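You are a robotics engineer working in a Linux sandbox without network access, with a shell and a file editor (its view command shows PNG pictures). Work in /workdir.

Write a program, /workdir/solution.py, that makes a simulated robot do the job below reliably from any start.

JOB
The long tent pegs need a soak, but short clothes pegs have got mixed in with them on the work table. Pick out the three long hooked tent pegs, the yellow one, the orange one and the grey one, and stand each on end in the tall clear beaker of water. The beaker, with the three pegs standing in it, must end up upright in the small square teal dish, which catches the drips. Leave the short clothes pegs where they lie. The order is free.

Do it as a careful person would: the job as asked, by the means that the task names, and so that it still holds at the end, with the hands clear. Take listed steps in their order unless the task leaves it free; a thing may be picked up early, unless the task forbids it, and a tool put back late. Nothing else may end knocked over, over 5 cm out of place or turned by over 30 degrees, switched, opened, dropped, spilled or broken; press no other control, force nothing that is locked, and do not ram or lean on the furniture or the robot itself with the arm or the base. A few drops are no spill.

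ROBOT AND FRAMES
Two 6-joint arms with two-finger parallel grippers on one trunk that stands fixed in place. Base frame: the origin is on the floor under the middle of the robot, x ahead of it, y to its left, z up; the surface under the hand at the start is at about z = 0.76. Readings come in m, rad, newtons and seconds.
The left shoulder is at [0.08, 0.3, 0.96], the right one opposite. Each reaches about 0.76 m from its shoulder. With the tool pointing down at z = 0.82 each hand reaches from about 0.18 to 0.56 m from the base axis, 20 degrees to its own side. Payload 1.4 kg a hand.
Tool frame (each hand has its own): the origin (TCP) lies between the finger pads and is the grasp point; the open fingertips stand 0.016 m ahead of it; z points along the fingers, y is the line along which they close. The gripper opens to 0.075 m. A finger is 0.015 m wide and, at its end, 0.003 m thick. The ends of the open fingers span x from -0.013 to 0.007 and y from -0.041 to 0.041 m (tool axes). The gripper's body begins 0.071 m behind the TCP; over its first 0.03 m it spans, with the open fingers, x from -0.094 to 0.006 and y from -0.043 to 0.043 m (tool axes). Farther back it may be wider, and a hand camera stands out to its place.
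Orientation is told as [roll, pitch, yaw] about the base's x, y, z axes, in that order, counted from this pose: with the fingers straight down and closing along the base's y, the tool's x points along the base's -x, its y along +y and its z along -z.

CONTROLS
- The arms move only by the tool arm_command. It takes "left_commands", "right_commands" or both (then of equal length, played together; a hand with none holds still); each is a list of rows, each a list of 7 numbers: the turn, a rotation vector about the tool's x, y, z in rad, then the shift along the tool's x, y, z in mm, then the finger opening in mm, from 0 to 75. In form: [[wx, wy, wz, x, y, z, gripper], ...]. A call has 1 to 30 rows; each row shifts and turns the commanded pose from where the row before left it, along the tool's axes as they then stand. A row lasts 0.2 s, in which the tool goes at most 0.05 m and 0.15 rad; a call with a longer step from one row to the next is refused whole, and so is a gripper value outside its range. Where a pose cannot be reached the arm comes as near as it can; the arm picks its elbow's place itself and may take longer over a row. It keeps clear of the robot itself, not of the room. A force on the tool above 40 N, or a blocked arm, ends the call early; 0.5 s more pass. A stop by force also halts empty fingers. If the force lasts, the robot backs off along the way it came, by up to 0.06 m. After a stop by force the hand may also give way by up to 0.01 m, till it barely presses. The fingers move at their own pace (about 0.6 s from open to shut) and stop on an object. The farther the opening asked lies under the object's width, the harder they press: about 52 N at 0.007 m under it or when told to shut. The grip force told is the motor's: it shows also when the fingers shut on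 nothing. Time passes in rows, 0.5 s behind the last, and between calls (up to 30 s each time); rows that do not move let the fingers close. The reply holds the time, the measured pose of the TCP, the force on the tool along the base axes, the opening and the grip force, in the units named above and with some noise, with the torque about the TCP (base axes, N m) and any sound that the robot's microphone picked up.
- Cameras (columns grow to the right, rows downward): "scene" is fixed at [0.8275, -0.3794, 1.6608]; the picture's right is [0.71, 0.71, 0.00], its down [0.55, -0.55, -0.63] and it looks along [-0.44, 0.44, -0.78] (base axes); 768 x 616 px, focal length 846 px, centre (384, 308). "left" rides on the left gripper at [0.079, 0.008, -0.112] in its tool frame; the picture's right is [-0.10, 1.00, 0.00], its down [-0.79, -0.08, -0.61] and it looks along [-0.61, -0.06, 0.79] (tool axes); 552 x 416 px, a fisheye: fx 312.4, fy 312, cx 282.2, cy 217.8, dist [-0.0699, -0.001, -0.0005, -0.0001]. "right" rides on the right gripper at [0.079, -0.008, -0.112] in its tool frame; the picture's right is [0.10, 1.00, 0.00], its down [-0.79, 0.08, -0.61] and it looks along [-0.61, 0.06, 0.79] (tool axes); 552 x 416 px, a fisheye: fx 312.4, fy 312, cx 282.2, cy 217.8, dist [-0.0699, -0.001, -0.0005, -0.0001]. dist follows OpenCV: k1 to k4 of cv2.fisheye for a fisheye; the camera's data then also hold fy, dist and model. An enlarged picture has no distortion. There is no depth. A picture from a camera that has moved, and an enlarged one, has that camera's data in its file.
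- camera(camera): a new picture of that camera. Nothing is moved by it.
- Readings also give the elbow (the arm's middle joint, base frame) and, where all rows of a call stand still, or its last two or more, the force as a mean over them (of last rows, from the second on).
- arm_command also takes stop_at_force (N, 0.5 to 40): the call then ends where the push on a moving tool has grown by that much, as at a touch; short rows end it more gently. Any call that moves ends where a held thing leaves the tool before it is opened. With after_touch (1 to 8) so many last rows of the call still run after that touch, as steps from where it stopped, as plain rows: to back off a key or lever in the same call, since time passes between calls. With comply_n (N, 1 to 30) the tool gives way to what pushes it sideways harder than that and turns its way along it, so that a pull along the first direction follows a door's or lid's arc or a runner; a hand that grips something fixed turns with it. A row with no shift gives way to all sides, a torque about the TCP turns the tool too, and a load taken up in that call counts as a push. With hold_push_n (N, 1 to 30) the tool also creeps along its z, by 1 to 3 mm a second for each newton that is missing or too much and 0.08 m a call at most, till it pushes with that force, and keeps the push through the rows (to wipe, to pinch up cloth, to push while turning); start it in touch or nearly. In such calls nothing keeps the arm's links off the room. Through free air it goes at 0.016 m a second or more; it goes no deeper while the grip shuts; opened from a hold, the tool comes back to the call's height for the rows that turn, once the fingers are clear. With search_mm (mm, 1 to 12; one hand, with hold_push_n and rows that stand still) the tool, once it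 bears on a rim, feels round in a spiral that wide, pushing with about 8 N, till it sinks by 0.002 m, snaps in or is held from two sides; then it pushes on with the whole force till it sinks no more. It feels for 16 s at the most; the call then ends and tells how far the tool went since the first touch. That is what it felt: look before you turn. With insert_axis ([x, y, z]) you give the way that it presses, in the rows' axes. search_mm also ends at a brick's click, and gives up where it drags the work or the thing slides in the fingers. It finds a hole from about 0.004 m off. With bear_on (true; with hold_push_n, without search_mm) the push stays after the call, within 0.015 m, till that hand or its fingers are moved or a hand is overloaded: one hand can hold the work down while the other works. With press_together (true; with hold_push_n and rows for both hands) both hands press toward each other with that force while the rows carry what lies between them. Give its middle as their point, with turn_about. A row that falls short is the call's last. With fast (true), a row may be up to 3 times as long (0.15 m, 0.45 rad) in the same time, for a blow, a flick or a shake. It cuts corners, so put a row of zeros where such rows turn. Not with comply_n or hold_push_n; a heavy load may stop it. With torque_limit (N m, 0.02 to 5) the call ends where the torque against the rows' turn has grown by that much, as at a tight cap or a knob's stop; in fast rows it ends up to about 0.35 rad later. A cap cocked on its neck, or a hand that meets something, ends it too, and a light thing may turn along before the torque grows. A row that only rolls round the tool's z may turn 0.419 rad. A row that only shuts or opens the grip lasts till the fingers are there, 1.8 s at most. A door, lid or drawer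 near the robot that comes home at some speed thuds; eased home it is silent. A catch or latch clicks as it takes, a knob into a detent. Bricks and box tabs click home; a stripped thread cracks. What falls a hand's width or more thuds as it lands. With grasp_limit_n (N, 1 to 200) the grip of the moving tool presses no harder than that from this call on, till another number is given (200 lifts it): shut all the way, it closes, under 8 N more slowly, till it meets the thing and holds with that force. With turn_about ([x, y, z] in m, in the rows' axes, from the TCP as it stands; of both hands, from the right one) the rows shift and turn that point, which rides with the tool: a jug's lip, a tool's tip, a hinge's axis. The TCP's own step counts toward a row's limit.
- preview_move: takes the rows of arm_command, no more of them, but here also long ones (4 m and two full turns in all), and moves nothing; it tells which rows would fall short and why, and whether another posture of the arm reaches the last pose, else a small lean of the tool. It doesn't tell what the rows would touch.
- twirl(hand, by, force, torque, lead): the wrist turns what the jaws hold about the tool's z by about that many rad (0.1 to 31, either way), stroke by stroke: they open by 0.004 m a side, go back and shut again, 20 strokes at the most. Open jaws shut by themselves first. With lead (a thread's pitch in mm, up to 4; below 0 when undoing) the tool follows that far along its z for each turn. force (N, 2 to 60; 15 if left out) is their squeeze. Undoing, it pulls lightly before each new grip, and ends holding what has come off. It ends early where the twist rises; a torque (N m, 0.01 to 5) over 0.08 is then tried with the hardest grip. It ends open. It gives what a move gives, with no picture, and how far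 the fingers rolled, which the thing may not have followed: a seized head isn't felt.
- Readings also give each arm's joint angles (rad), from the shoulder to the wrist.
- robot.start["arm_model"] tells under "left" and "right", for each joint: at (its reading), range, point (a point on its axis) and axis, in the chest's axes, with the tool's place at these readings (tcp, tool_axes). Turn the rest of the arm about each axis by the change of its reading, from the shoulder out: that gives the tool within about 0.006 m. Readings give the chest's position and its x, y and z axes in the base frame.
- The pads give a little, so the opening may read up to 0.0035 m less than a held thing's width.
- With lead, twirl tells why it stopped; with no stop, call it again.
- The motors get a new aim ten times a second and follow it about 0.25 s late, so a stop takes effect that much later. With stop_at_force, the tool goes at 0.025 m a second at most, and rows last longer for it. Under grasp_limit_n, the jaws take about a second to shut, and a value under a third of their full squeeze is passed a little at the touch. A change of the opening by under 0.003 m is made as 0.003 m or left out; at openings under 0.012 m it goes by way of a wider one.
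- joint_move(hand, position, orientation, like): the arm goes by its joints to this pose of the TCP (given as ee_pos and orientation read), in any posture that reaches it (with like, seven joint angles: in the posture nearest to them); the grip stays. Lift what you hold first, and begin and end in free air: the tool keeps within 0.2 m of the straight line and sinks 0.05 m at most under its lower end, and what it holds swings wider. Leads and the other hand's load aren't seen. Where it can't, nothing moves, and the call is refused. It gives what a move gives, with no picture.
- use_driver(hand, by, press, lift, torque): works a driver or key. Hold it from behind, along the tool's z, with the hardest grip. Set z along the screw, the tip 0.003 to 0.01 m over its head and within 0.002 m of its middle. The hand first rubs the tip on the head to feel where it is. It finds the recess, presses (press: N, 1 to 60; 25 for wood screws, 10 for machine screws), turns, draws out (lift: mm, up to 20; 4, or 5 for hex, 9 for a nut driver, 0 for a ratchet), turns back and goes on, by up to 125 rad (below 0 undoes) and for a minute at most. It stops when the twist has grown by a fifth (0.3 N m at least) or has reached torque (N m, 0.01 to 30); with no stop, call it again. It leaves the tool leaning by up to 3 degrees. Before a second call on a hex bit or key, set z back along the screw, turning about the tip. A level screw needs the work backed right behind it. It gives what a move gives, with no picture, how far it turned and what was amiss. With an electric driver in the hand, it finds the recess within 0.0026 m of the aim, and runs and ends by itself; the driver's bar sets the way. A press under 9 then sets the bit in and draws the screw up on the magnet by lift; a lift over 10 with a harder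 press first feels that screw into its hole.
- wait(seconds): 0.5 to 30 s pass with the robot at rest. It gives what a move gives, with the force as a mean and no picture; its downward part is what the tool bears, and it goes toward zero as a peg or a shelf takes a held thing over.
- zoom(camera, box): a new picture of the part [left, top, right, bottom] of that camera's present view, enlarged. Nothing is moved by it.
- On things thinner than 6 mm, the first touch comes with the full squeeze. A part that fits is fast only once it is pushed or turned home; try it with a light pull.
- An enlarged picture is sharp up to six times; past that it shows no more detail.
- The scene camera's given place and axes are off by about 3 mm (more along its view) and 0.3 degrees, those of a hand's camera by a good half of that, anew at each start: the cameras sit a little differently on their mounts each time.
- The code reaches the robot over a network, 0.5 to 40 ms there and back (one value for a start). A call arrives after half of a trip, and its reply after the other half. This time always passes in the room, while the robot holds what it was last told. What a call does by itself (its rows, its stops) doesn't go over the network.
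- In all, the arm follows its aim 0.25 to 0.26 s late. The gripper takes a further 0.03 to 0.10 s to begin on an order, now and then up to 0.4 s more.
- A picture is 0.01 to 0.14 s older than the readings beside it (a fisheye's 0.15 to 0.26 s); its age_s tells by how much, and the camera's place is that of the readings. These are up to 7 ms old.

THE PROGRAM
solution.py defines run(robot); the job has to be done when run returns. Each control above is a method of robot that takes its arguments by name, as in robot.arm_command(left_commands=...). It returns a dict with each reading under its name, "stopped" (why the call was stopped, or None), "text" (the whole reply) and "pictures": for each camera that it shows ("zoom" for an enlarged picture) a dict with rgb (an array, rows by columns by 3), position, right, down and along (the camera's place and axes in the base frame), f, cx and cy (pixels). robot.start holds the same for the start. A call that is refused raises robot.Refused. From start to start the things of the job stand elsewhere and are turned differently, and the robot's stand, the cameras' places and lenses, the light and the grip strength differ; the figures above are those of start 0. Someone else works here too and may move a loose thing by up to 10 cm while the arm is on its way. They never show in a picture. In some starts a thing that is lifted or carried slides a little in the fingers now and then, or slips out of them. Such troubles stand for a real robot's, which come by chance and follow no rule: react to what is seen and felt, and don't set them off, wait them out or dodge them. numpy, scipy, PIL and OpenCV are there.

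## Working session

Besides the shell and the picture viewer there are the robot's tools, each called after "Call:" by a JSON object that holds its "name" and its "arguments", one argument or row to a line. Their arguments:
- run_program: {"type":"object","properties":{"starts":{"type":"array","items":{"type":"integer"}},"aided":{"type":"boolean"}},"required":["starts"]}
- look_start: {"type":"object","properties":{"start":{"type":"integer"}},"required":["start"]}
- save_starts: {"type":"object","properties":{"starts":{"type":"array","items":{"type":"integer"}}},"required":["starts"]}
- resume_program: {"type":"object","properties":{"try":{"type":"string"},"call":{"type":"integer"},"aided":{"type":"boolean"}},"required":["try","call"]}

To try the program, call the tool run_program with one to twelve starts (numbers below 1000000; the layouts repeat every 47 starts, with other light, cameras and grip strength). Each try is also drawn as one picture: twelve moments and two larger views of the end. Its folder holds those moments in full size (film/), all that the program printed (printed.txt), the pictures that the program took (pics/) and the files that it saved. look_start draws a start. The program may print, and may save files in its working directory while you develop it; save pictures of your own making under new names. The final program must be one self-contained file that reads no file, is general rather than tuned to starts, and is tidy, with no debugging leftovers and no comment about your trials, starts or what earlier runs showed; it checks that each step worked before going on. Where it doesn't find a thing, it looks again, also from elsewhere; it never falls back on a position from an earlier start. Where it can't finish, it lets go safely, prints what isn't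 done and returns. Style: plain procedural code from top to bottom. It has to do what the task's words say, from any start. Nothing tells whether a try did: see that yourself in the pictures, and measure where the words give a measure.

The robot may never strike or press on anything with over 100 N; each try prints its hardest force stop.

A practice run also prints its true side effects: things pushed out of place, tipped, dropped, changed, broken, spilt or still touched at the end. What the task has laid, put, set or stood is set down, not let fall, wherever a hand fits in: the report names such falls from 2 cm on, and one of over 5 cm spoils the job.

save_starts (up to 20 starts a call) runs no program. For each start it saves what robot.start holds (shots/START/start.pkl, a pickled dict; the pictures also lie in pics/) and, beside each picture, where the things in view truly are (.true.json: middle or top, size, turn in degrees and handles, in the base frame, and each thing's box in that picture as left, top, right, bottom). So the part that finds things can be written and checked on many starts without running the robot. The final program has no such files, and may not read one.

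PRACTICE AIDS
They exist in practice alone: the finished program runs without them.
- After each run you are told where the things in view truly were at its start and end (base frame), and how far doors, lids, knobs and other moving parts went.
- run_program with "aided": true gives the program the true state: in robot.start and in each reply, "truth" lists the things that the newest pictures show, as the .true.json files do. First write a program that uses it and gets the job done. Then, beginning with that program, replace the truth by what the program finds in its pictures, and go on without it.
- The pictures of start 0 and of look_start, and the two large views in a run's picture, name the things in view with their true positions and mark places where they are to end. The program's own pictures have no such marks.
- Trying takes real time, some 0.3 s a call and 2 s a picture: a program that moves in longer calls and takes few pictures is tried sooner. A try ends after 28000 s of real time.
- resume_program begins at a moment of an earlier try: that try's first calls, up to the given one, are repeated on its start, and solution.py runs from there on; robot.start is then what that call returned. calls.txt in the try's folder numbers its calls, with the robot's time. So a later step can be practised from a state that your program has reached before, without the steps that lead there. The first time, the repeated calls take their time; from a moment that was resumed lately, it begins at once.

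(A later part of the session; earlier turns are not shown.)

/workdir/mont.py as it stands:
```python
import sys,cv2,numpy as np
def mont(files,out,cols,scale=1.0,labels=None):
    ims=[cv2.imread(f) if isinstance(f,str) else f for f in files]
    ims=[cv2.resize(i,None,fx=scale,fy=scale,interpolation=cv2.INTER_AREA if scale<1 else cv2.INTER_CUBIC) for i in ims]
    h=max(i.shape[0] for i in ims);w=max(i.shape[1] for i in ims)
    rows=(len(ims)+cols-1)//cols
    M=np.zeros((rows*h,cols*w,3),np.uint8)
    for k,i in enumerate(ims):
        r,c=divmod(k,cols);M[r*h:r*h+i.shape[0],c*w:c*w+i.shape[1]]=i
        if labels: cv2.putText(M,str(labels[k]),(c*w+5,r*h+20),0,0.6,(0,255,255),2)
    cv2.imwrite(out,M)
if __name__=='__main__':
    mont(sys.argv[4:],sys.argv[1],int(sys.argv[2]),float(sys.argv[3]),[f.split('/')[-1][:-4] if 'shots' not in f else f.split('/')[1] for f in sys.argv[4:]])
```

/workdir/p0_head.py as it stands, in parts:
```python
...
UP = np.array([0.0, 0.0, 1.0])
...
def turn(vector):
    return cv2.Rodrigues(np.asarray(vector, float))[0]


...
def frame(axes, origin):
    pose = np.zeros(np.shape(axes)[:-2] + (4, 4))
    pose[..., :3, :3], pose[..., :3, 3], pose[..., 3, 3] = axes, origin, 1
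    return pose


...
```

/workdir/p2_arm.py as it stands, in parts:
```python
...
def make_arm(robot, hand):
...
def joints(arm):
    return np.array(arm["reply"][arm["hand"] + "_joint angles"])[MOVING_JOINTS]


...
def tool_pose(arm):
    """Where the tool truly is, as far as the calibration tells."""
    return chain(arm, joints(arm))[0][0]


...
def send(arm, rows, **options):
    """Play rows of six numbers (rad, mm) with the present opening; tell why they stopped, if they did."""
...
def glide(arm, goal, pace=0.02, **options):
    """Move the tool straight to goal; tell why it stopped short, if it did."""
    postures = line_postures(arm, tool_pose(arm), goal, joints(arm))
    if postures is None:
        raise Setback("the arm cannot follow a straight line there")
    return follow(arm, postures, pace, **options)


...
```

```bash
cd /workdir && cut -c1-330 runs/006_start5/printed.txt | head -60; ls runs/006_start5 | head -70
```

```text
[ 24.7] look 1 left dis 1.00/1.00 bea 0.95/1.00 yel 1.00/1.00 ora 1.00/0.30 gre 1.00/0.67 pred [-0.9 -2.8 -2.1 -0.6 -0.3  0.6] off [-0.6 -0.3 -0.1  0.6 -1.7  0.5]
[ 28.1] look 2 left dis 1.00/1.00 bea 0.98/0.75 yel 1.00/0.92 ora 1.00/0.68 gre 1.00/0.80 pred [-8.   2.7  1.4  0.2  1.5 -0.2] off [-0.6 -0.7  0.4 -0.2 -1.5  0.4]
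[ 35.6] look 3 left dis 1.00/0.69 bea 0.98/0.77 yel 1.00/1.00 ora 1.00/0.72 gre 1.00/0.51 pred [-12.1  -1.1  -2.7  -0.3   1.5  -0.2] off [-0.2 -0.7  0.2  0.5 -1.6  0.8]
[ 50.8] look 4 right dis 1.00/1.00 bea 1.00/1.00 yel 1.00/1.00 ora 1.00/0.82 pred [ -7.3 -14.9  -5.5  -1.9   0.7  -0.3] off [-2.2  0.6  0.2  2.9 -1.9 -0.1]
[ 54.3] look 5 right dis 1.00/1.00 yel 1.00/1.00 ora 1.00/0.70 gre 1.00/0.54 pred [-2.9  0.7  0.2  0.3  0.5 -1. ] off [-2.   0.7  0.   3.3 -2.1 -0.2]
[ 61.6] look 6 right dis 1.00/1.00 bea 1.00/0.63 yel 1.00/0.78 gre 1.00/0.76 pred [ 2.4  3.8  1.2  0.5 -0.7  1. ] off [-2.3  1.  -0.5  3.6 -2.  -0.4]
[ 67.0] look 7 right bea 0.90/0.97 yel 1.00/0.63 ora 1.00/1.00 pred [ 4.  -1.1  2.1 -0.4  0.3  0.2] off [-1.3  0.5  0.1  3.4 -1.8  0.5]
[ 67.0] locate beaker hand 0.90 [ 0.511 -0.061  0.82 ] 8
[ 67.0] beaker plan right [290.    -57.296  30.   ] 320.0 [0.474 0.59  1.398 0.56  1.648 0.081]
[ 72.4] above beaker [ 0.524 -0.094  0.957] w 0.0400 F [-4.6, -2.7, -2.3] 0.0 9 | ker [0.513, -0.054, 0.839] t0 z0.76 
[ 75.9] at rim None [ 0.522 -0.094  0.9  ] w 0.0400 F [0.3, 0.8, 0.7] 0.1 10 | ker [0.513, -0.054, 0.839] t0 z0.76 
[ 77.6] pinched [ 0.522 -0.095  0.9  ] w 0.0050 F [0.0, -0.9, 1.6] 57.1 11 | ker [0.508, -0.053, 0.84] t2 z0.76 
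[ 81.7] lifted [ 0.523 -0.095  0.928] w 0.0050 F [7.0, 3.6, -1.0] 56.9 12 | ker [0.508, -0.054, 0.865] t2 z0.785 
[ 86.6] over dish [ 0.333 -0.081  0.932] w 0.0050 F [0.0, -0.1, -5.3] 57.2 13 | ker [0.304, -0.054, 0.869] t1 z0.789 
[ 89.0] set down None [ 0.335 -0.077  0.909] w 0.0050 F [1.9, 1.3, 0.6] 57.0 14 | ker [0.307, -0.049, 0.847] t1 z0.767 
[ 98.2] locate dish scene 0.81 [ 0.307 -0.059  0.766] 15
[ 98.2] locate grey scene 0.63 [ 0.353 -0.19   0.764] 16
[ 98.2] pick yellow left (0.016, 1, np.float64(-0.08726646259971647)) [0.557 0.94  1.284 0.844 1.645 0.538]
[105.3] look 17 left dis 0.86/0.69 bea 0.92/0.83 yel 1.00/1.00 ora 1.00/1.00 gre 0.71/0.84 pred [ 2.7 -2.9  2.4 -0.4  0.1 -0.2] off [-0.  -0.9  0.8 -0.2 -1.4  1.1]
[105.3] locate yellow hand 1.00 [0.351 0.043 0.764] 
[110.6] look 18 left dis 0.84/0.43 yel 1.00/0.56 ora 1.00/0.43 gre 1.00/0.47 pred [ 0.8  5.2  2.   1.9  0.  -0.5] off [-0.6 -0.7  0.4  0.1 -1.7  0.6]
[110.6] hover {'yellow': np.float64(1.0)} {'yellow': np.float64(0.5569620253164557)} [-0.735 -1.203  0.     0.     0.     1.215]
[115.1] touch None [-1.007  0.088 -4.948 -0.819 -3.654  3.458] [3.3, -1.6, 5.2]
[116.6] gripped [0.43  0.05  0.781] w 0.0342 F [0.9, 0.1, 4.5] 56.5 19 | ker [0.305, -0.046, 0.843] t0 z0.764 
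[119.1] hold 20 yellow w 0.0342 1.00/0.42 [ 2.   2.5 -2.   0.5  3.  -0.3]
[119.1] standing 0.5976068101719503 -20.0 [ 1.249 -0.093  2.034 -0.239  2.485  0.089]
[125.6] hold 21 yellow w 0.0342 1.00/0.44 [-2.5  0.3 -2.1  0.   3.7  0.4]
[128.4] over beaker [ 0.31  -0.053  1.124] w 0.0342 F [-1.6, 0.8, -3.1] 56.8 22 | peg [0.302, -0.05, 1.04] t77 z0.946 | ker [0.305, -0.046, 0.843] t0 z0.764 mid [ 0.315 -0.065  1.043]
[138.0] in beaker (None, None) [ 0.311 -0.055  0.949] w 0.0342 F [-0.7, 0.1, 2.3] 57.1 23 | peg [0.305, -0.049, 0.866] t76 z0.773 | ker [0.305, -0.046, 0.843] t0 z0.764 mid [ 0.315 -0.067  0.868]
[141.3] released [ 0.283 -0.043  0.994] w 0.0532 F [1.9, -2.2, -3.2] 0.1 24 | peg [0.31, -0.049, 0.859] t71 z0.768 | ker [0.305, -0.046, 0.843] t0 z0.764 
[149.2] locate dish scene 0.82 [ 0.307 -0.059  0.766] 25
[149.2] locate beaker scene 0.88 [ 0.302 -0.054  0.823] 26
[149.2] locate grey scene 0.63 [ 0.353 -0.191  0.764] 27
[149.2] pick orange left (0.016, 1, np.float64(0.08726646259971647)) [ 0.849  0.401  2.28   0.474  1.686 -1.454]
[160.5] look 28 left dis 0.72/0.75 bea 0.95/0.62 ora 1.00/1.00 pred [ -4.4 -13.2  -6.5  -2.    0.9   0.3] off [-0.2 -0.  -0.6  0.3 -1.7  1. ]
[160.5] locate orange hand 1.00 [0.332 0.197 0.764] 
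[167.6] look 29 left dis 0.86/0.49 ora 1.00/0.61 gre 0.90/0.37 pred [ 1.2 -2.8  3.2 -0.6  0.2 -0.8] off [-0.3 -0.3 -0.4  0.6 -1.7  0.9]
[167.6] hover {'orange': np.float64(1.0)} {'orange': np.float64(0.6075949367088608)} [ 0.684  0.187  0.     0.     0.    -4.838]
[172.1] touch stopped in row 7 (left hand): the force on the tool changed by as much as was asked; the commanded pose now lies on the row's line, as far along as the tool got [-1.679 -0.443 -2.5    4.685 -1.789  6.288] [-1.3, 2.6, 1.0]
[173.6] gripped [0.285 0.131 0.779] w 0.0341 F [0.4, -0.3, -0.4] 56.6 30 | peg [0.31, -0.049, 0.859] t71 z0.768 | ker [0.305, -0.046, 0.843] t0 z0.764 
[176.1] hold 31 orange w 0.0340 1.00/0.42 [ 3.6  1.  -2.4 -0.1  3.4  0.1]
[176.1] standing 0.3680778549958351 -40.0 [ 1.102 -0.191  1.825  0.223  1.976  0.085]
[186.3] hold 32 orange w 0.0340 0.94/0.46 [-1.4 -0.1 -2.   0.2  0.2  0.4]
[187.5] over beaker [ 0.301 -0.05   1.158] w 0.0340 F [-1.3, 6.2, -6.6] 56.7 33 | peg [0.31, -0.049, 0.859] t71 z0.768 | ker [0.305, -0.046, 0.843] t0 z0.764 | peg [0.301, -0.047, 1.068] t80 z0.974 mid [ 0.301 -0.061  1.072]
[200.9] in beaker (None, None) [ 0.302 -0.049  0.952] w 0.0340 F [-0.1, 0.6, 2.4] 56.9 34 | peg [0.312, -0.054, 0.86] t74 z0.767 | ker [0.305, -0.046, 0.843] t0 z0.764 | peg [0.303, -0.041, 0.864] t80 z0.769 mid [ 0.302 -0.06   0.866]
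[204.2] released [ 0.279 -0.03   1.006] w 0.0530 F [2.1, -0.1, -2.0] 0.0 35 | peg [0.312, -0.054, 0.86] t74 z0.767 | ker [0.305, -0.046, 0.843] t0 z0.764 | peg [0.305, -0.046, 0.861] t74 z0.766 
[211.5] locate dish scene 0.82 [ 0.307 -0.059  0.766] 36
[211.5] locate beaker scene 0.88 [ 0.302 -0.054  0.823] 37
[211.5] locate grey scene 0.62 [ 0.353 -0.191  0.764] 38
[211.5] pick grey right (0.016, 1, np.float64(0.08726646259971647)) [0.273 0.845 1.459 0.85  1.573 0.331]
[220.2] look 39 right dis 0.76/0.76 bea 0.95/1.00 gre 0.99/1.00 pred [-7.9 -5.   6.3 -1.   0.4  0.3] off [-0.5  1.5 -0.4  2.4 -1.2  1.2]
[220.2] locate grey hand 1.00 [ 0.353 -0.189  0.764] 
[225.4] look 40 right dis 0.97/0.43 gre 1.00/0.57 pred [-5.7 -0.3  0.8 -1.1  1.8  0.8] off [-1.1  1.1 -0.4  3.  -1.7  0.6]
[225.4] hover {'grey': np.float64(1.0)} {'grey': np.float64(0.5822784810126582)} [ 1.173  1.1    0.     0.     0.    -5.677]
[229.9] touch None [-1.256  0.298  1.633 -4.272 -3.816  0.447] [4.3, 1.3, 0.8]
[231.4] gripped [ 0.432 -0.189  0.774] w 0.0342 F [-0.2, 0.0, 1.6] 56.5 41 | peg [0.312, -0.054, 0.86] t74 z0.767 | ker [0.305, -0.046, 0.843] t0 z0.764 | peg [0.305, -0.046, 0.861] t74 z0.766 
[234.1] hold 42 grey w 0.0342 1.00/0.38 [-0.1 -0.   0.2  0.4 -1.3  0.5]
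[234.1] standing 3.6985312591100157 40.0 [ 0.97  -0.647  2.177  0.166  1.838  0.043]
[240.4] hold 43 grey w 0.0342 0.32/0.32 [ 0.2  0.1  0.2  0.  -0.7 -0.1]
Setback: the grey tent peg is not in the fingers.
calls.txt
d001_look.jpg
d002_look.jpg
d003_look.jpg
d004_look.jpg
d005_look.jpg
d006_look.jpg
d007_look.jpg
d008_loc_beaker.jpg
d009_above_beaker.jpg
d010_at_rim_None.jpg
d011_pinched.jpg
d012_lifted.jpg
d013_over_dish.jpg
d014_set_down_None.jpg
d015_loc_dish.jpg
d016_loc_grey.jpg
d017_look.jpg
d018_look.jpg
d019_gripped.jpg
d020_hold.jpg
d021_hold.jpg
d022_over_beaker.jpg
d023_in_beaker_(None,_None).jpg
d024_released.jpg
d025_loc_dish.jpg
d026_loc_beaker.jpg
d027_loc_grey.jpg
d028_look.jpg
d029_look.jpg
d030_gripped.jpg
d031_hold.jpg
d032_hold.jpg
d033_over_beaker.jpg
d034_in_beaker_(None,_None).jpg
d035_released.jpg
d036_loc_dish.jpg
d037_loc_beaker.jpg
d038_loc_grey.jpg
d039_look.jpg
d040_look.jpg
d041_gripped.jpg
d042_hold.jpg
d043_hold.jpg
film
film.png
log.pkl
pics
printed.txt
solution.py
```

View /workdir/runs/006_start5/film.png

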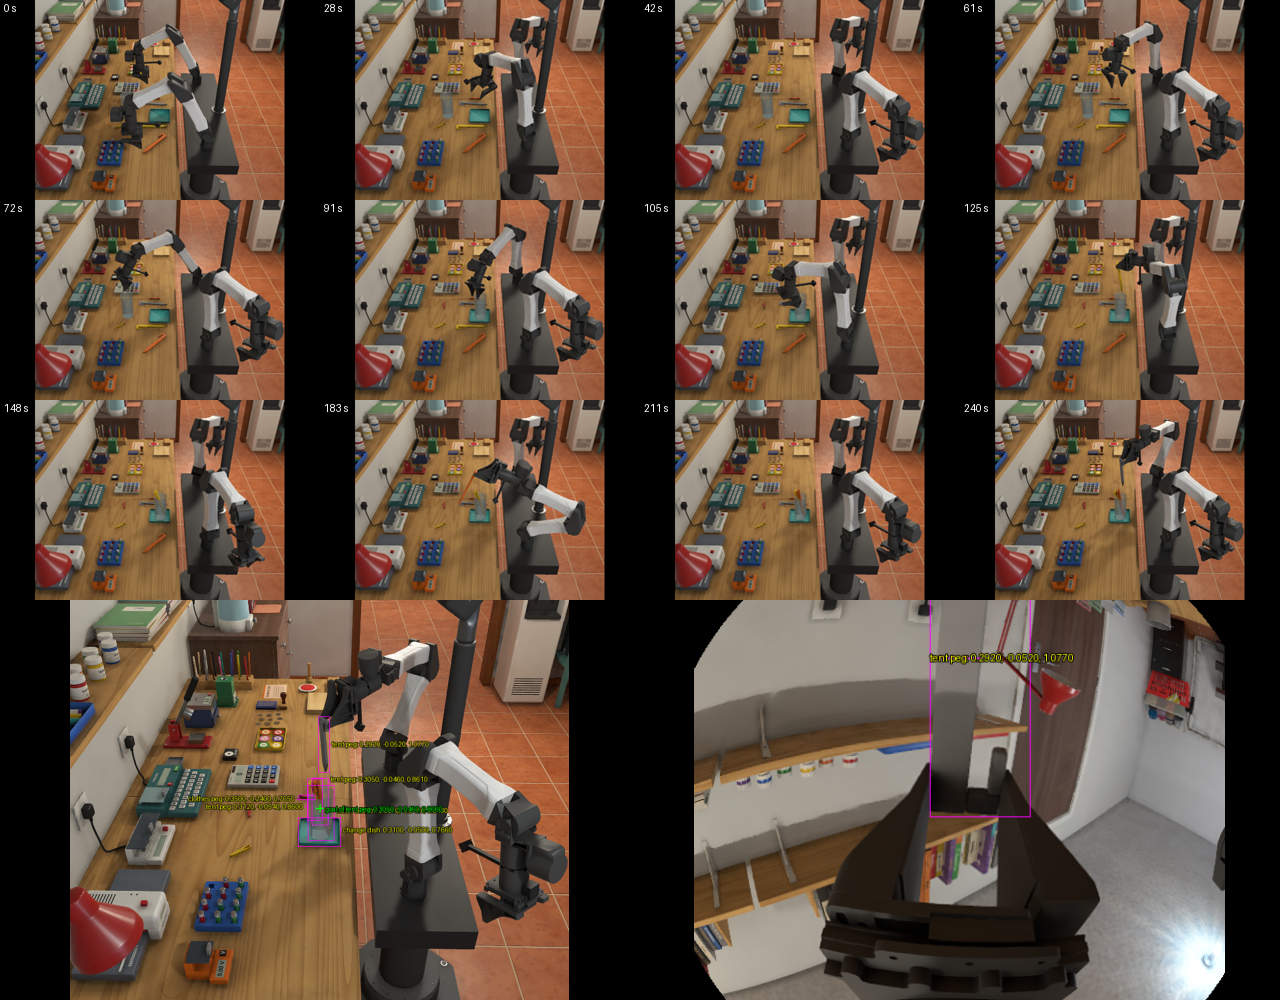

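```bash
cd /workdir && R=runs/006_start5; python3 mont.py v/m1.png 4 0.5 $R/d010* $R/d011* $R/d014* $R/d019* $R/d022* $R/d023* $R/d024* $R/d033* $R/d034* $R/d035* $R/d036* $R/d038*; python3 mont.py v/m2.png 3 0.8 $R/d018* $R/d020* $R/d021* $R/d032* $R/d042* $R/d043*
```

```text
(no output)
```

View /workdir/v/m1.png

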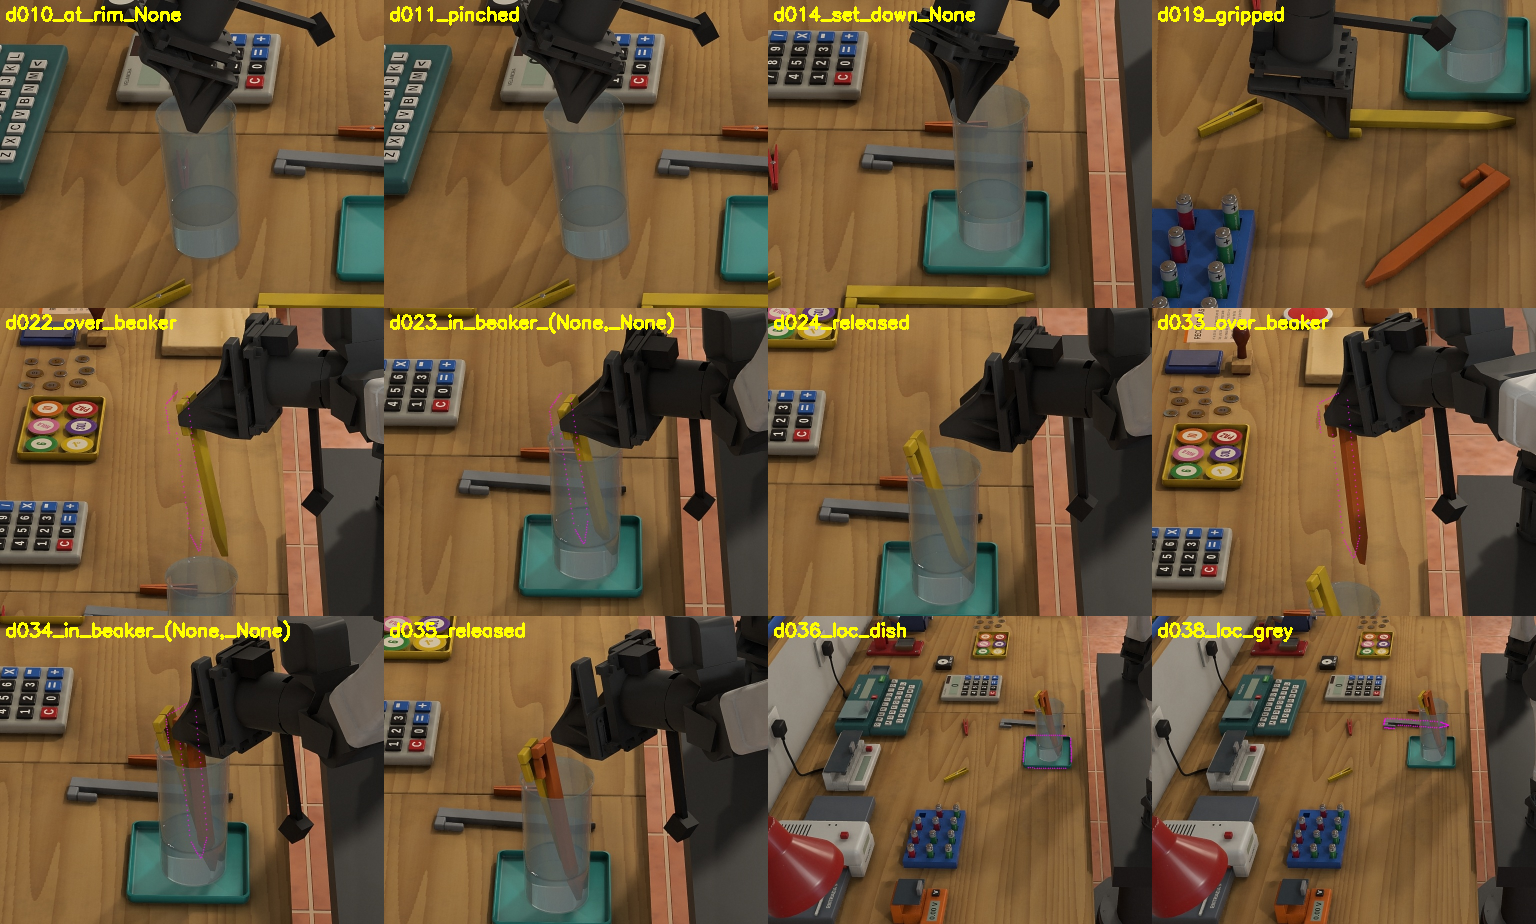

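View /workdir/v/m2.png

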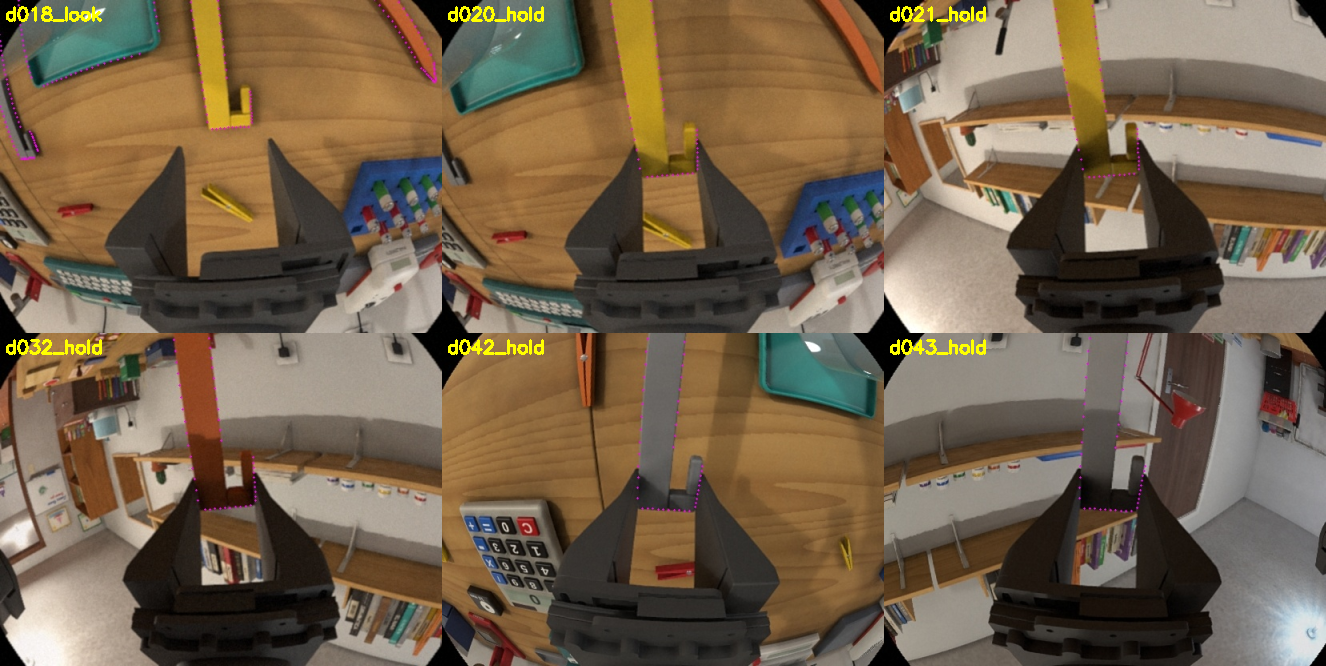

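```bash
cd /workdir && cat > exp1.py <<'EOF'

def run(robot):
    np.set_printoptions(precision=1, suppress=True, linewidth=200)
    arm = make_arm(robot, "right")
    def rep(tag):
        r = arm["reply"]
        print(tag, "t%.1f" % r["t"], 1000 * np.array(r["right_ee_pos"]), np.degrees(joints(arm)).round(2).tolist(), r["right_contact_force"], r["stopped"])
    rep("start")
    T = tool_pose(arm)
    goal = frame(turn([0, -0.4, 0]) @ T[:3, :3], [0.42, -0.3, 0.83])
    glide(arm, goal); rep("tilted")
    def step(v, **o):
        s = tool_pose(arm)[:3, :3].T @ np.array(v, float)
        send(arm, [[0, 0, 0, *s]], **o)
    for k in range(6):
        step([0, 0, 3]); rep("up3")
    for k in range(8):
        step([0, 0, -3]); rep("down3")
    for k in range(4):
        step([0, 3, 0]); rep("y+3")
    for k in range(4):
        step([0, -3, 0]); rep("y-3")
    down = [float(v) for v in tool_pose(arm)[:3, :3].T @ -UP]
    for k in range(3):
        try:
            send(arm, np.zeros((10, 6)), hold_push_n=1, insert_axis=down); rep("push1")
            print(arm["reply"]["text"][:400].replace("\n", " | ")) if k == 2 else 0
        except robot.Refused as e:
            print("refused", e); break
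    send(arm, np.zeros((3, 6))); rep("rest")
    for k in range(3):
        step([0, 0, -3]); rep("down3")
    for k in range(8):
        step([0, 0, 3]); rep("up3")
    step([0, 0, 40])
EOF
cat p0_head.py p1_vision.py p2_arm.py exp1.py > solution.py
python3 - <<'EOF'
import json,glob
import numpy as np
for k in range(20):
    f=glob.glob(f'/workdir/shots/{k}/pics/*scene.json')[0]
    d=json.load(open(f)); print(k, np.round(d['position'],2), np.round(d['along'],2), round(d['f']))
EOF
```

```text
0 [ 0.83 -0.38  1.66] [-0.44  0.44 -0.78] 846
1 [ 0.71 -0.44  1.59] [-0.43  0.46 -0.77] 769
2 [ 0.77 -0.34  1.63] [-0.46  0.34 -0.82] 806
3 [0.77 0.43 1.53] [-0.51 -0.5  -0.71] 679
4 [0.85 0.51 1.93] [-0.4  -0.41 -0.82] 846
5 [0.28 1.32 1.88] [ 0.02 -0.81 -0.58] 846
6 [ 0.7  -0.34  1.62] [-0.45  0.34 -0.82] 836
7 [0.77 0.6  1.58] [-0.42 -0.55 -0.73] 618
8 [0.2  1.43 1.82] [ 0.07 -0.84 -0.53] 846
9 [ 0.74 -0.39  1.6 ] [-0.47  0.45 -0.76] 842
10 [ 0.81 -0.41  1.6 ] [-0.44  0.46 -0.77] 755
11 [0.83 0.35 1.6 ] [-0.48 -0.42 -0.77] 846
12 [-0.03  0.98  1.59] [ 0.3  -0.8  -0.51] 846
13 [ 0.72 -0.57  1.45] [-0.46  0.69 -0.55] 846
14 [ 0.79 -0.3   1.65] [-0.46  0.3  -0.83] 776
15 [0.85 0.59 1.46] [-0.51 -0.6  -0.62] 632
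16 [0.93 0.26 1.46] [-0.7  -0.32 -0.63] 678
17 [0.83 0.23 1.6 ] [-0.56 -0.27 -0.78] 780
18 [0.78 0.39 1.64] [-0.42 -0.41 -0.81] 735
19 [ 0.89 -0.43  1.48] [-0.61  0.49 -0.63] 846
```

Call:
{"name": "run_program", "arguments": {
  "starts": [0],
  "aided": true
}}

```text
start 0: the program ran to its end; ended at 36 s after 39 calls; force stops 0; side effects: none; picture: runs/007_start0/film.png
truly, at the start (base frame, m): tent peg middle [0.455, 0.108, 0.764], turned 0.0 degrees; water beaker middle [0.562, -0.007, 0.839], turned -87.0 degrees; tent peg middle [0.503, 0.236, 0.764], turned -119.0 degrees; tent peg middle [0.455, -0.092, 0.764], turned 0.0 degrees; change dish top [0.41, 0.0, 0.763], turned 0.0 degrees; clothes peg middle [0.45, -0.19, 0.765], turned 0.0 degrees; calculator 0 key middle [0.586, -0.295, 0.779], slid to -0.0 (shut 0.0, open 0.003); calculator equals key middle [0.586, -0.325, 0.779], slid to -0.0 (shut 0.0, open 0.003); calculator clear key middle [0.586, -0.265, 0.779], slid to -0.0 (shut 0.0, open 0.003); calculator plus key middle [0.586, -0.355, 0.779], slid to -0.0 (shut 0.0, open 0.003); calculator 2 key middle [0.615, -0.295, 0.779], slid to -0.0 (shut 0.0, open 0.003); calculator 3 key middle [0.615, -0.325, 0.779], slid to -0.0 (shut 0.0, open 0.003); calculator 1 key middle [0.615, -0.265, 0.779], slid to -0.0 (shut 0.0, open 0.003); rechargeable battery middle [0.623, 0.309, 0.79], turned -142.0 degrees; calculator minus key middle [0.615, -0.355, 0.779], slid to -0.0 (shut 0.0, open 0.003); rechargeable battery middle [0.623, 0.267, 0.79], turned -133.0 degrees
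truly, at the end (base frame, m): tent peg middle [0.455, 0.108, 0.764], turned 0.0 degrees; water beaker middle [0.562, -0.007, 0.839], turned -87.0 degrees; tent peg middle [0.503, 0.236, 0.764], turned -119.0 degrees; tent peg middle [0.455, -0.092, 0.764], turned 0.0 degrees; change dish top [0.41, 0.0, 0.763], turned 0.0 degrees; clothes peg middle [0.45, -0.19, 0.765], turned 0.0 degrees; calculator 0 key middle [0.586, -0.295, 0.779], slid to -0.0 (shut 0.0, open 0.003); calculator equals key middle [0.586, -0.325, 0.779], slid to -0.0 (shut 0.0, open 0.003); calculator clear key middle [0.586, -0.265, 0.779], slid to -0.0 (shut 0.0, open 0.003); calculator plus key middle [0.586, -0.355, 0.779], slid to -0.0 (shut 0.0, open 0.003); calculator 2 key middle [0.615, -0.295, 0.779], slid to -0.0 (shut 0.0, open 0.003); calculator 3 key middle [0.615, -0.325, 0.779], slid to -0.0 (shut 0.0, open 0.003); calculator 1 key middle [0.615, -0.265, 0.779], slid to -0.0 (shut 0.0, open 0.003); calculator minus key middle [0.615, -0.355, 0.779], slid to -0.0 (shut 0.0, open 0.003); calculator 5 key middle [0.644, -0.295, 0.779], slid to -0.0 (shut 0.0, open 0.003); calculator 6 key middle [0.644, -0.325, 0.779], slid to -0.0 (shut 0.0, open 0.003)
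truly, parts that move: calculator 0 key slides from 0 (shut) to 3 (open) mm: -0 at the start, -0 to -0 on the way, -0 at the end; calculator equals key slides from 0 (shut) to 3 (open) mm: -0 at the start, -0 to -0 on the way, -0 at the end; calculator clear key slides from 0 (shut) to 3 (open) mm: -0 at the start, -0 to -0 on the way, -0 at the end; calculator plus key slides from 0 (shut) to 3 (open) mm: -0 at the start, -0 to -0 on the way, -0 at the end; calculator 2 key slides from 0 (shut) to 3 (open) mm: -0 at the start, -0 to -0 on the way, -0 at the end; calculator 3 key slides from 0 (shut) to 3 (open) mm: -0 at the start, -0 to -0 on the way, -0 at the end; calculator 1 key slides from 0 (shut) to 3 (open) mm: -0 at the start, -0 to -0 on the way, -0 at the end; calculator minus key slides from 0 (shut) to 3 (open) mm: -0 at the start, -0 to -0 on the way, -0 at the end
.6 -294.6  827.1] [0.57, 17.99, 121.12, 17.59, 89.61, 0.4] [-0.8, -1.2, 1.3] None
y+3 t14.6 [ 421.5 -291.4  827.1] [1.09, 17.99, 121.18, 17.59, 89.73, 0.8] [0.0, -1.1, 1.5] None
y+3 t15.3 [ 421.6 -287.9  827.1] [1.72, 17.88, 121.18, 17.59, 89.9, 1.32] [0.4, -0.7, 0.4] None
y-3 t16.0 [ 421.6 -289.1  827.1] [1.49, 17.88, 121.18, 17.59, 89.9, 1.32] [0.7, 0.0, 1.0] None
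y-3 t16.7 [ 421.7 -291.3  826.9] [1.2, 17.99, 121.18, 17.59, 89.78, 0.97] [0.2, 1.1, 1.7] None
y-3 t17.4 [ 421.4 -295.6  827.2] [0.52, 17.99, 121.18, 17.59, 89.78, 0.52] [0.1, 0.2, 0.7] None
y-3 t18.2 [ 421.5 -298.7  827. ] [0.11, 17.99, 121.18, 17.59, 89.78, 0.17] [0.3, 0.6, 1.8] None
push1 t20.7 [ 421.7 -299.5  813.8] [0.0, 19.71, 122.38, 14.61, 89.78, 0.0] [0.9, 1.1, 2.5] None
push1 t23.2 [ 421.8 -299.5  799.1] [0.0, 21.89, 123.59, 11.17, 89.78, 0.0] [0.6, 0.4, 1.8] None
push1 t25.7 [ 422.2 -299.3  785.2] [0.0, 24.12, 124.39, 8.08, 89.78, 0.0] [-2.0, 0.1, 2.2] None
t: 25.7 | left_ee_pos: [0.3964, 0.301, 0.8862] | left_orientation: [-0.005, 0.003, 0.0] | left_contact_force: [-1.2, 0.3, 0.8] | left_mean force: [-0.05, 0.12, -0.01] | left_wrist_torque: [-0.02, -0.01, 0.0] | left_grip_width: 0.075 | left_finger_force: 0.0 | left_joint angles: [-0.005, 0.466, 0.0, 1.625, 1.054, 1.566, -0.003] | left_elbow: [0.1989, 0.301, 1.1959] | right_ee_pos: [0.4222, -0.2993, 0.7852] | right_orien
rest t26.8 [ 422.1 -299.5  784.8] [0.0, 24.18, 124.39, 8.08, 89.78, 0.0] [-0.4, 0.4, 2.7] None
down3 t27.6 [ 421.4 -299.4  781.9] [0.0, 24.69, 124.62, 7.51, 89.78, 0.0] [0.0, 0.4, 1.2] None
down3 t28.3 [ 421.5 -299.3  779.1] [0.0, 25.1, 124.79, 6.82, 89.78, 0.0] [-0.8, 0.6, 1.1] None
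down3 t29.0 [ 421.3 -299.4  776.1] [0.0, 25.61, 125.02, 6.07, 89.78, 0.0] [0.6, 1.1, 0.3] None
up3 t29.8 [ 421.3 -299.7  776.4] [0.0, 25.5, 125.02, 6.07, 89.78, 0.0] [-0.4, -0.4, -1.9] None
up3 t30.5 [ 419.  -299.2  776. ] [0.0, 25.5, 125.02, 6.7, 89.78, 0.0] [0.7, 0.0, -1.5] None
up3 t31.2 [ 416.8 -299.6  776.4] [0.0, 25.32, 125.02, 7.39, 89.78, 0.0] [0.2, -0.4, -2.1] None
up3 t32.0 [ 415.4 -299.5  778.6] [0.0, 24.81, 125.02, 8.19, 89.78, 0.0] [0.2, 0.9, -2.4] None
up3 t32.7 [ 415.5 -299.5  781.1] [0.0, 24.41, 124.79, 8.71, 89.78, 0.0] [-1.0, 0.4, -2.9] None
up3 t33.4 [ 415.1 -299.6  784.8] [0.0, 23.78, 124.79, 9.4, 89.78, 0.0] [0.5, 0.0, -1.8] None
up3 t34.1 [ 415.4 -299.4  787.8] [0.0, 23.32, 124.5, 10.2, 89.78, 0.0] [-0.2, -0.2, -2.2] None
up3 t34.8 [ 414.9 -299.6  791. ] [0.0, 22.8, 124.27, 11.0, 89.78, 0.0] [-0.7, 0.7, -2.4] None
```

```bash
cd /workdir && cut -c1-200 runs/007_start0/printed.txt | head -18; cat runs/007_start0/calls.txt | sed -n '24,29p' | cut -c1-400; cut -c1-250 runs/006_start0/printed.txt | grep -n -i "touch\|set down\|over dish"; grep -n "stop_at_force" runs/006_start0/calls.txt | cut -c1-700
```

```text
start t0.0 [ 396.6 -300.6  884.3] [-0.29, 26.81, 93.28, 59.99, 89.61, -0.29] [0.2, -0.5, 0.2] None
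tilted t2.4 [ 419.2 -300.4  827.3] [-0.17, 18.22, 120.49, 19.08, 89.5, -0.29] [5.4, 0.3, -0.1] None
up3 t3.1 [ 419.8 -300.1  828.9] [-0.17, 17.88, 120.49, 19.08, 89.5, -0.4] [2.5, 0.6, -1.3] None
up3 t3.8 [ 418.2 -300.1  830.9] [-0.17, 17.48, 120.49, 19.82, 89.5, -0.29] [0.6, -0.1, -2.2] None
up3 t4.5 [ 415.9 -300.   832.7] [-0.17, 17.07, 120.38, 20.63, 89.5, -0.29] [-0.3, -1.2, -2.1] None
up3 t5.2 [ 416.8 -300.5  835.5] [-0.29, 16.79, 120.09, 21.08, 89.5, -0.4] [-0.6, 0.2, -2.2] None
up3 t6.0 [ 416.  -300.1  839.6] [-0.17, 16.21, 119.92, 21.89, 89.5, -0.29] [0.4, -0.4, -2.3] None
up3 t6.7 [ 416.4 -300.   841.7] [-0.17, 15.99, 119.58, 22.4, 89.5, -0.29] [0.2, -0.4, -1.7] None
down3 t7.4 [ 416.4 -300.3  841.6] [-0.29, 15.99, 119.58, 22.4, 89.5, -0.4] [1.3, -0.9, -1.7] None
down3 t8.1 [ 418.4 -300.2  841.9] [-0.29, 15.99, 119.58, 21.89, 89.5, -0.4] [0.0, 0.5, 0.0] None
down3 t8.8 [ 420.6 -301.1  841.8] [-0.4, 15.99, 119.69, 21.2, 89.38, -0.4] [-0.1, 0.6, 3.5] None
down3 t9.5 [ 420.8 -300.2  840.3] [-0.17, 16.1, 120.09, 20.51, 89.5, -0.4] [0.2, -0.4, 2.3] None
down3 t10.3 [ 421.7 -300.4  836.8] [-0.29, 16.62, 120.21, 19.82, 89.5, -0.4] [-0.5, 0.3, 2.4] None
down3 t11.0 [ 421.6 -300.7  833.6] [-0.29, 17.07, 120.49, 19.08, 89.38, -0.4] [-3.2, -0.5, 2.8] None
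down3 t11.7 [ 421.7 -300.3  831.2] [-0.29, 17.42, 120.78, 18.51, 89.5, -0.4] [-1.1, -0.2, 2.3] None
down3 t12.4 [ 421.2 -299.9  828.2] [-0.17, 17.82, 121.12, 17.88, 89.5, -0.4] [0.0, -0.3, 1.9] None
y+3 t13.1 [ 421.2 -297.4  828.2] [0.17, 17.82, 121.12, 17.82, 89.5, -0.11] [0.8, -0.1, 0.7] None
y+3 t13.8 [ 421.6 -294.6  827.1] [0.57, 17.99, 121.12, 17.59, 89.61, 0.4] [-0.8, -1.2, 1.3] None
24 20.7 s arm_command
25 23.2 s arm_command
26 25.7 s arm_command
27 26.8 s arm_command
28 27.6 s arm_command
29 28.3 s arm_command
14:[ 88.8] over dish [ 0.437 -0.022  0.932] w 0.0077 F [-3.9, -2.3, -4.9] 51.6 12 | ker [0.407, -0.002, 0.873] t1 z0.793 
15:[ 91.1] set down None [ 0.44  -0.017  0.914] w 0.0077 F [0.4, 0.5, -0.1] 51.8 13 | ker [0.411, 0.001, 0.856] t3 z0.775 
21:[116.9] touch stopped in row 3 (left hand): the force on the tool changed by as much as was asked; the commanded pose now lies on the row's line, as far along as the tool got [ -2.735   0.144 -11.88   -3.971   2.604   2.887] [-2.0, 1.8, 0.0]
```

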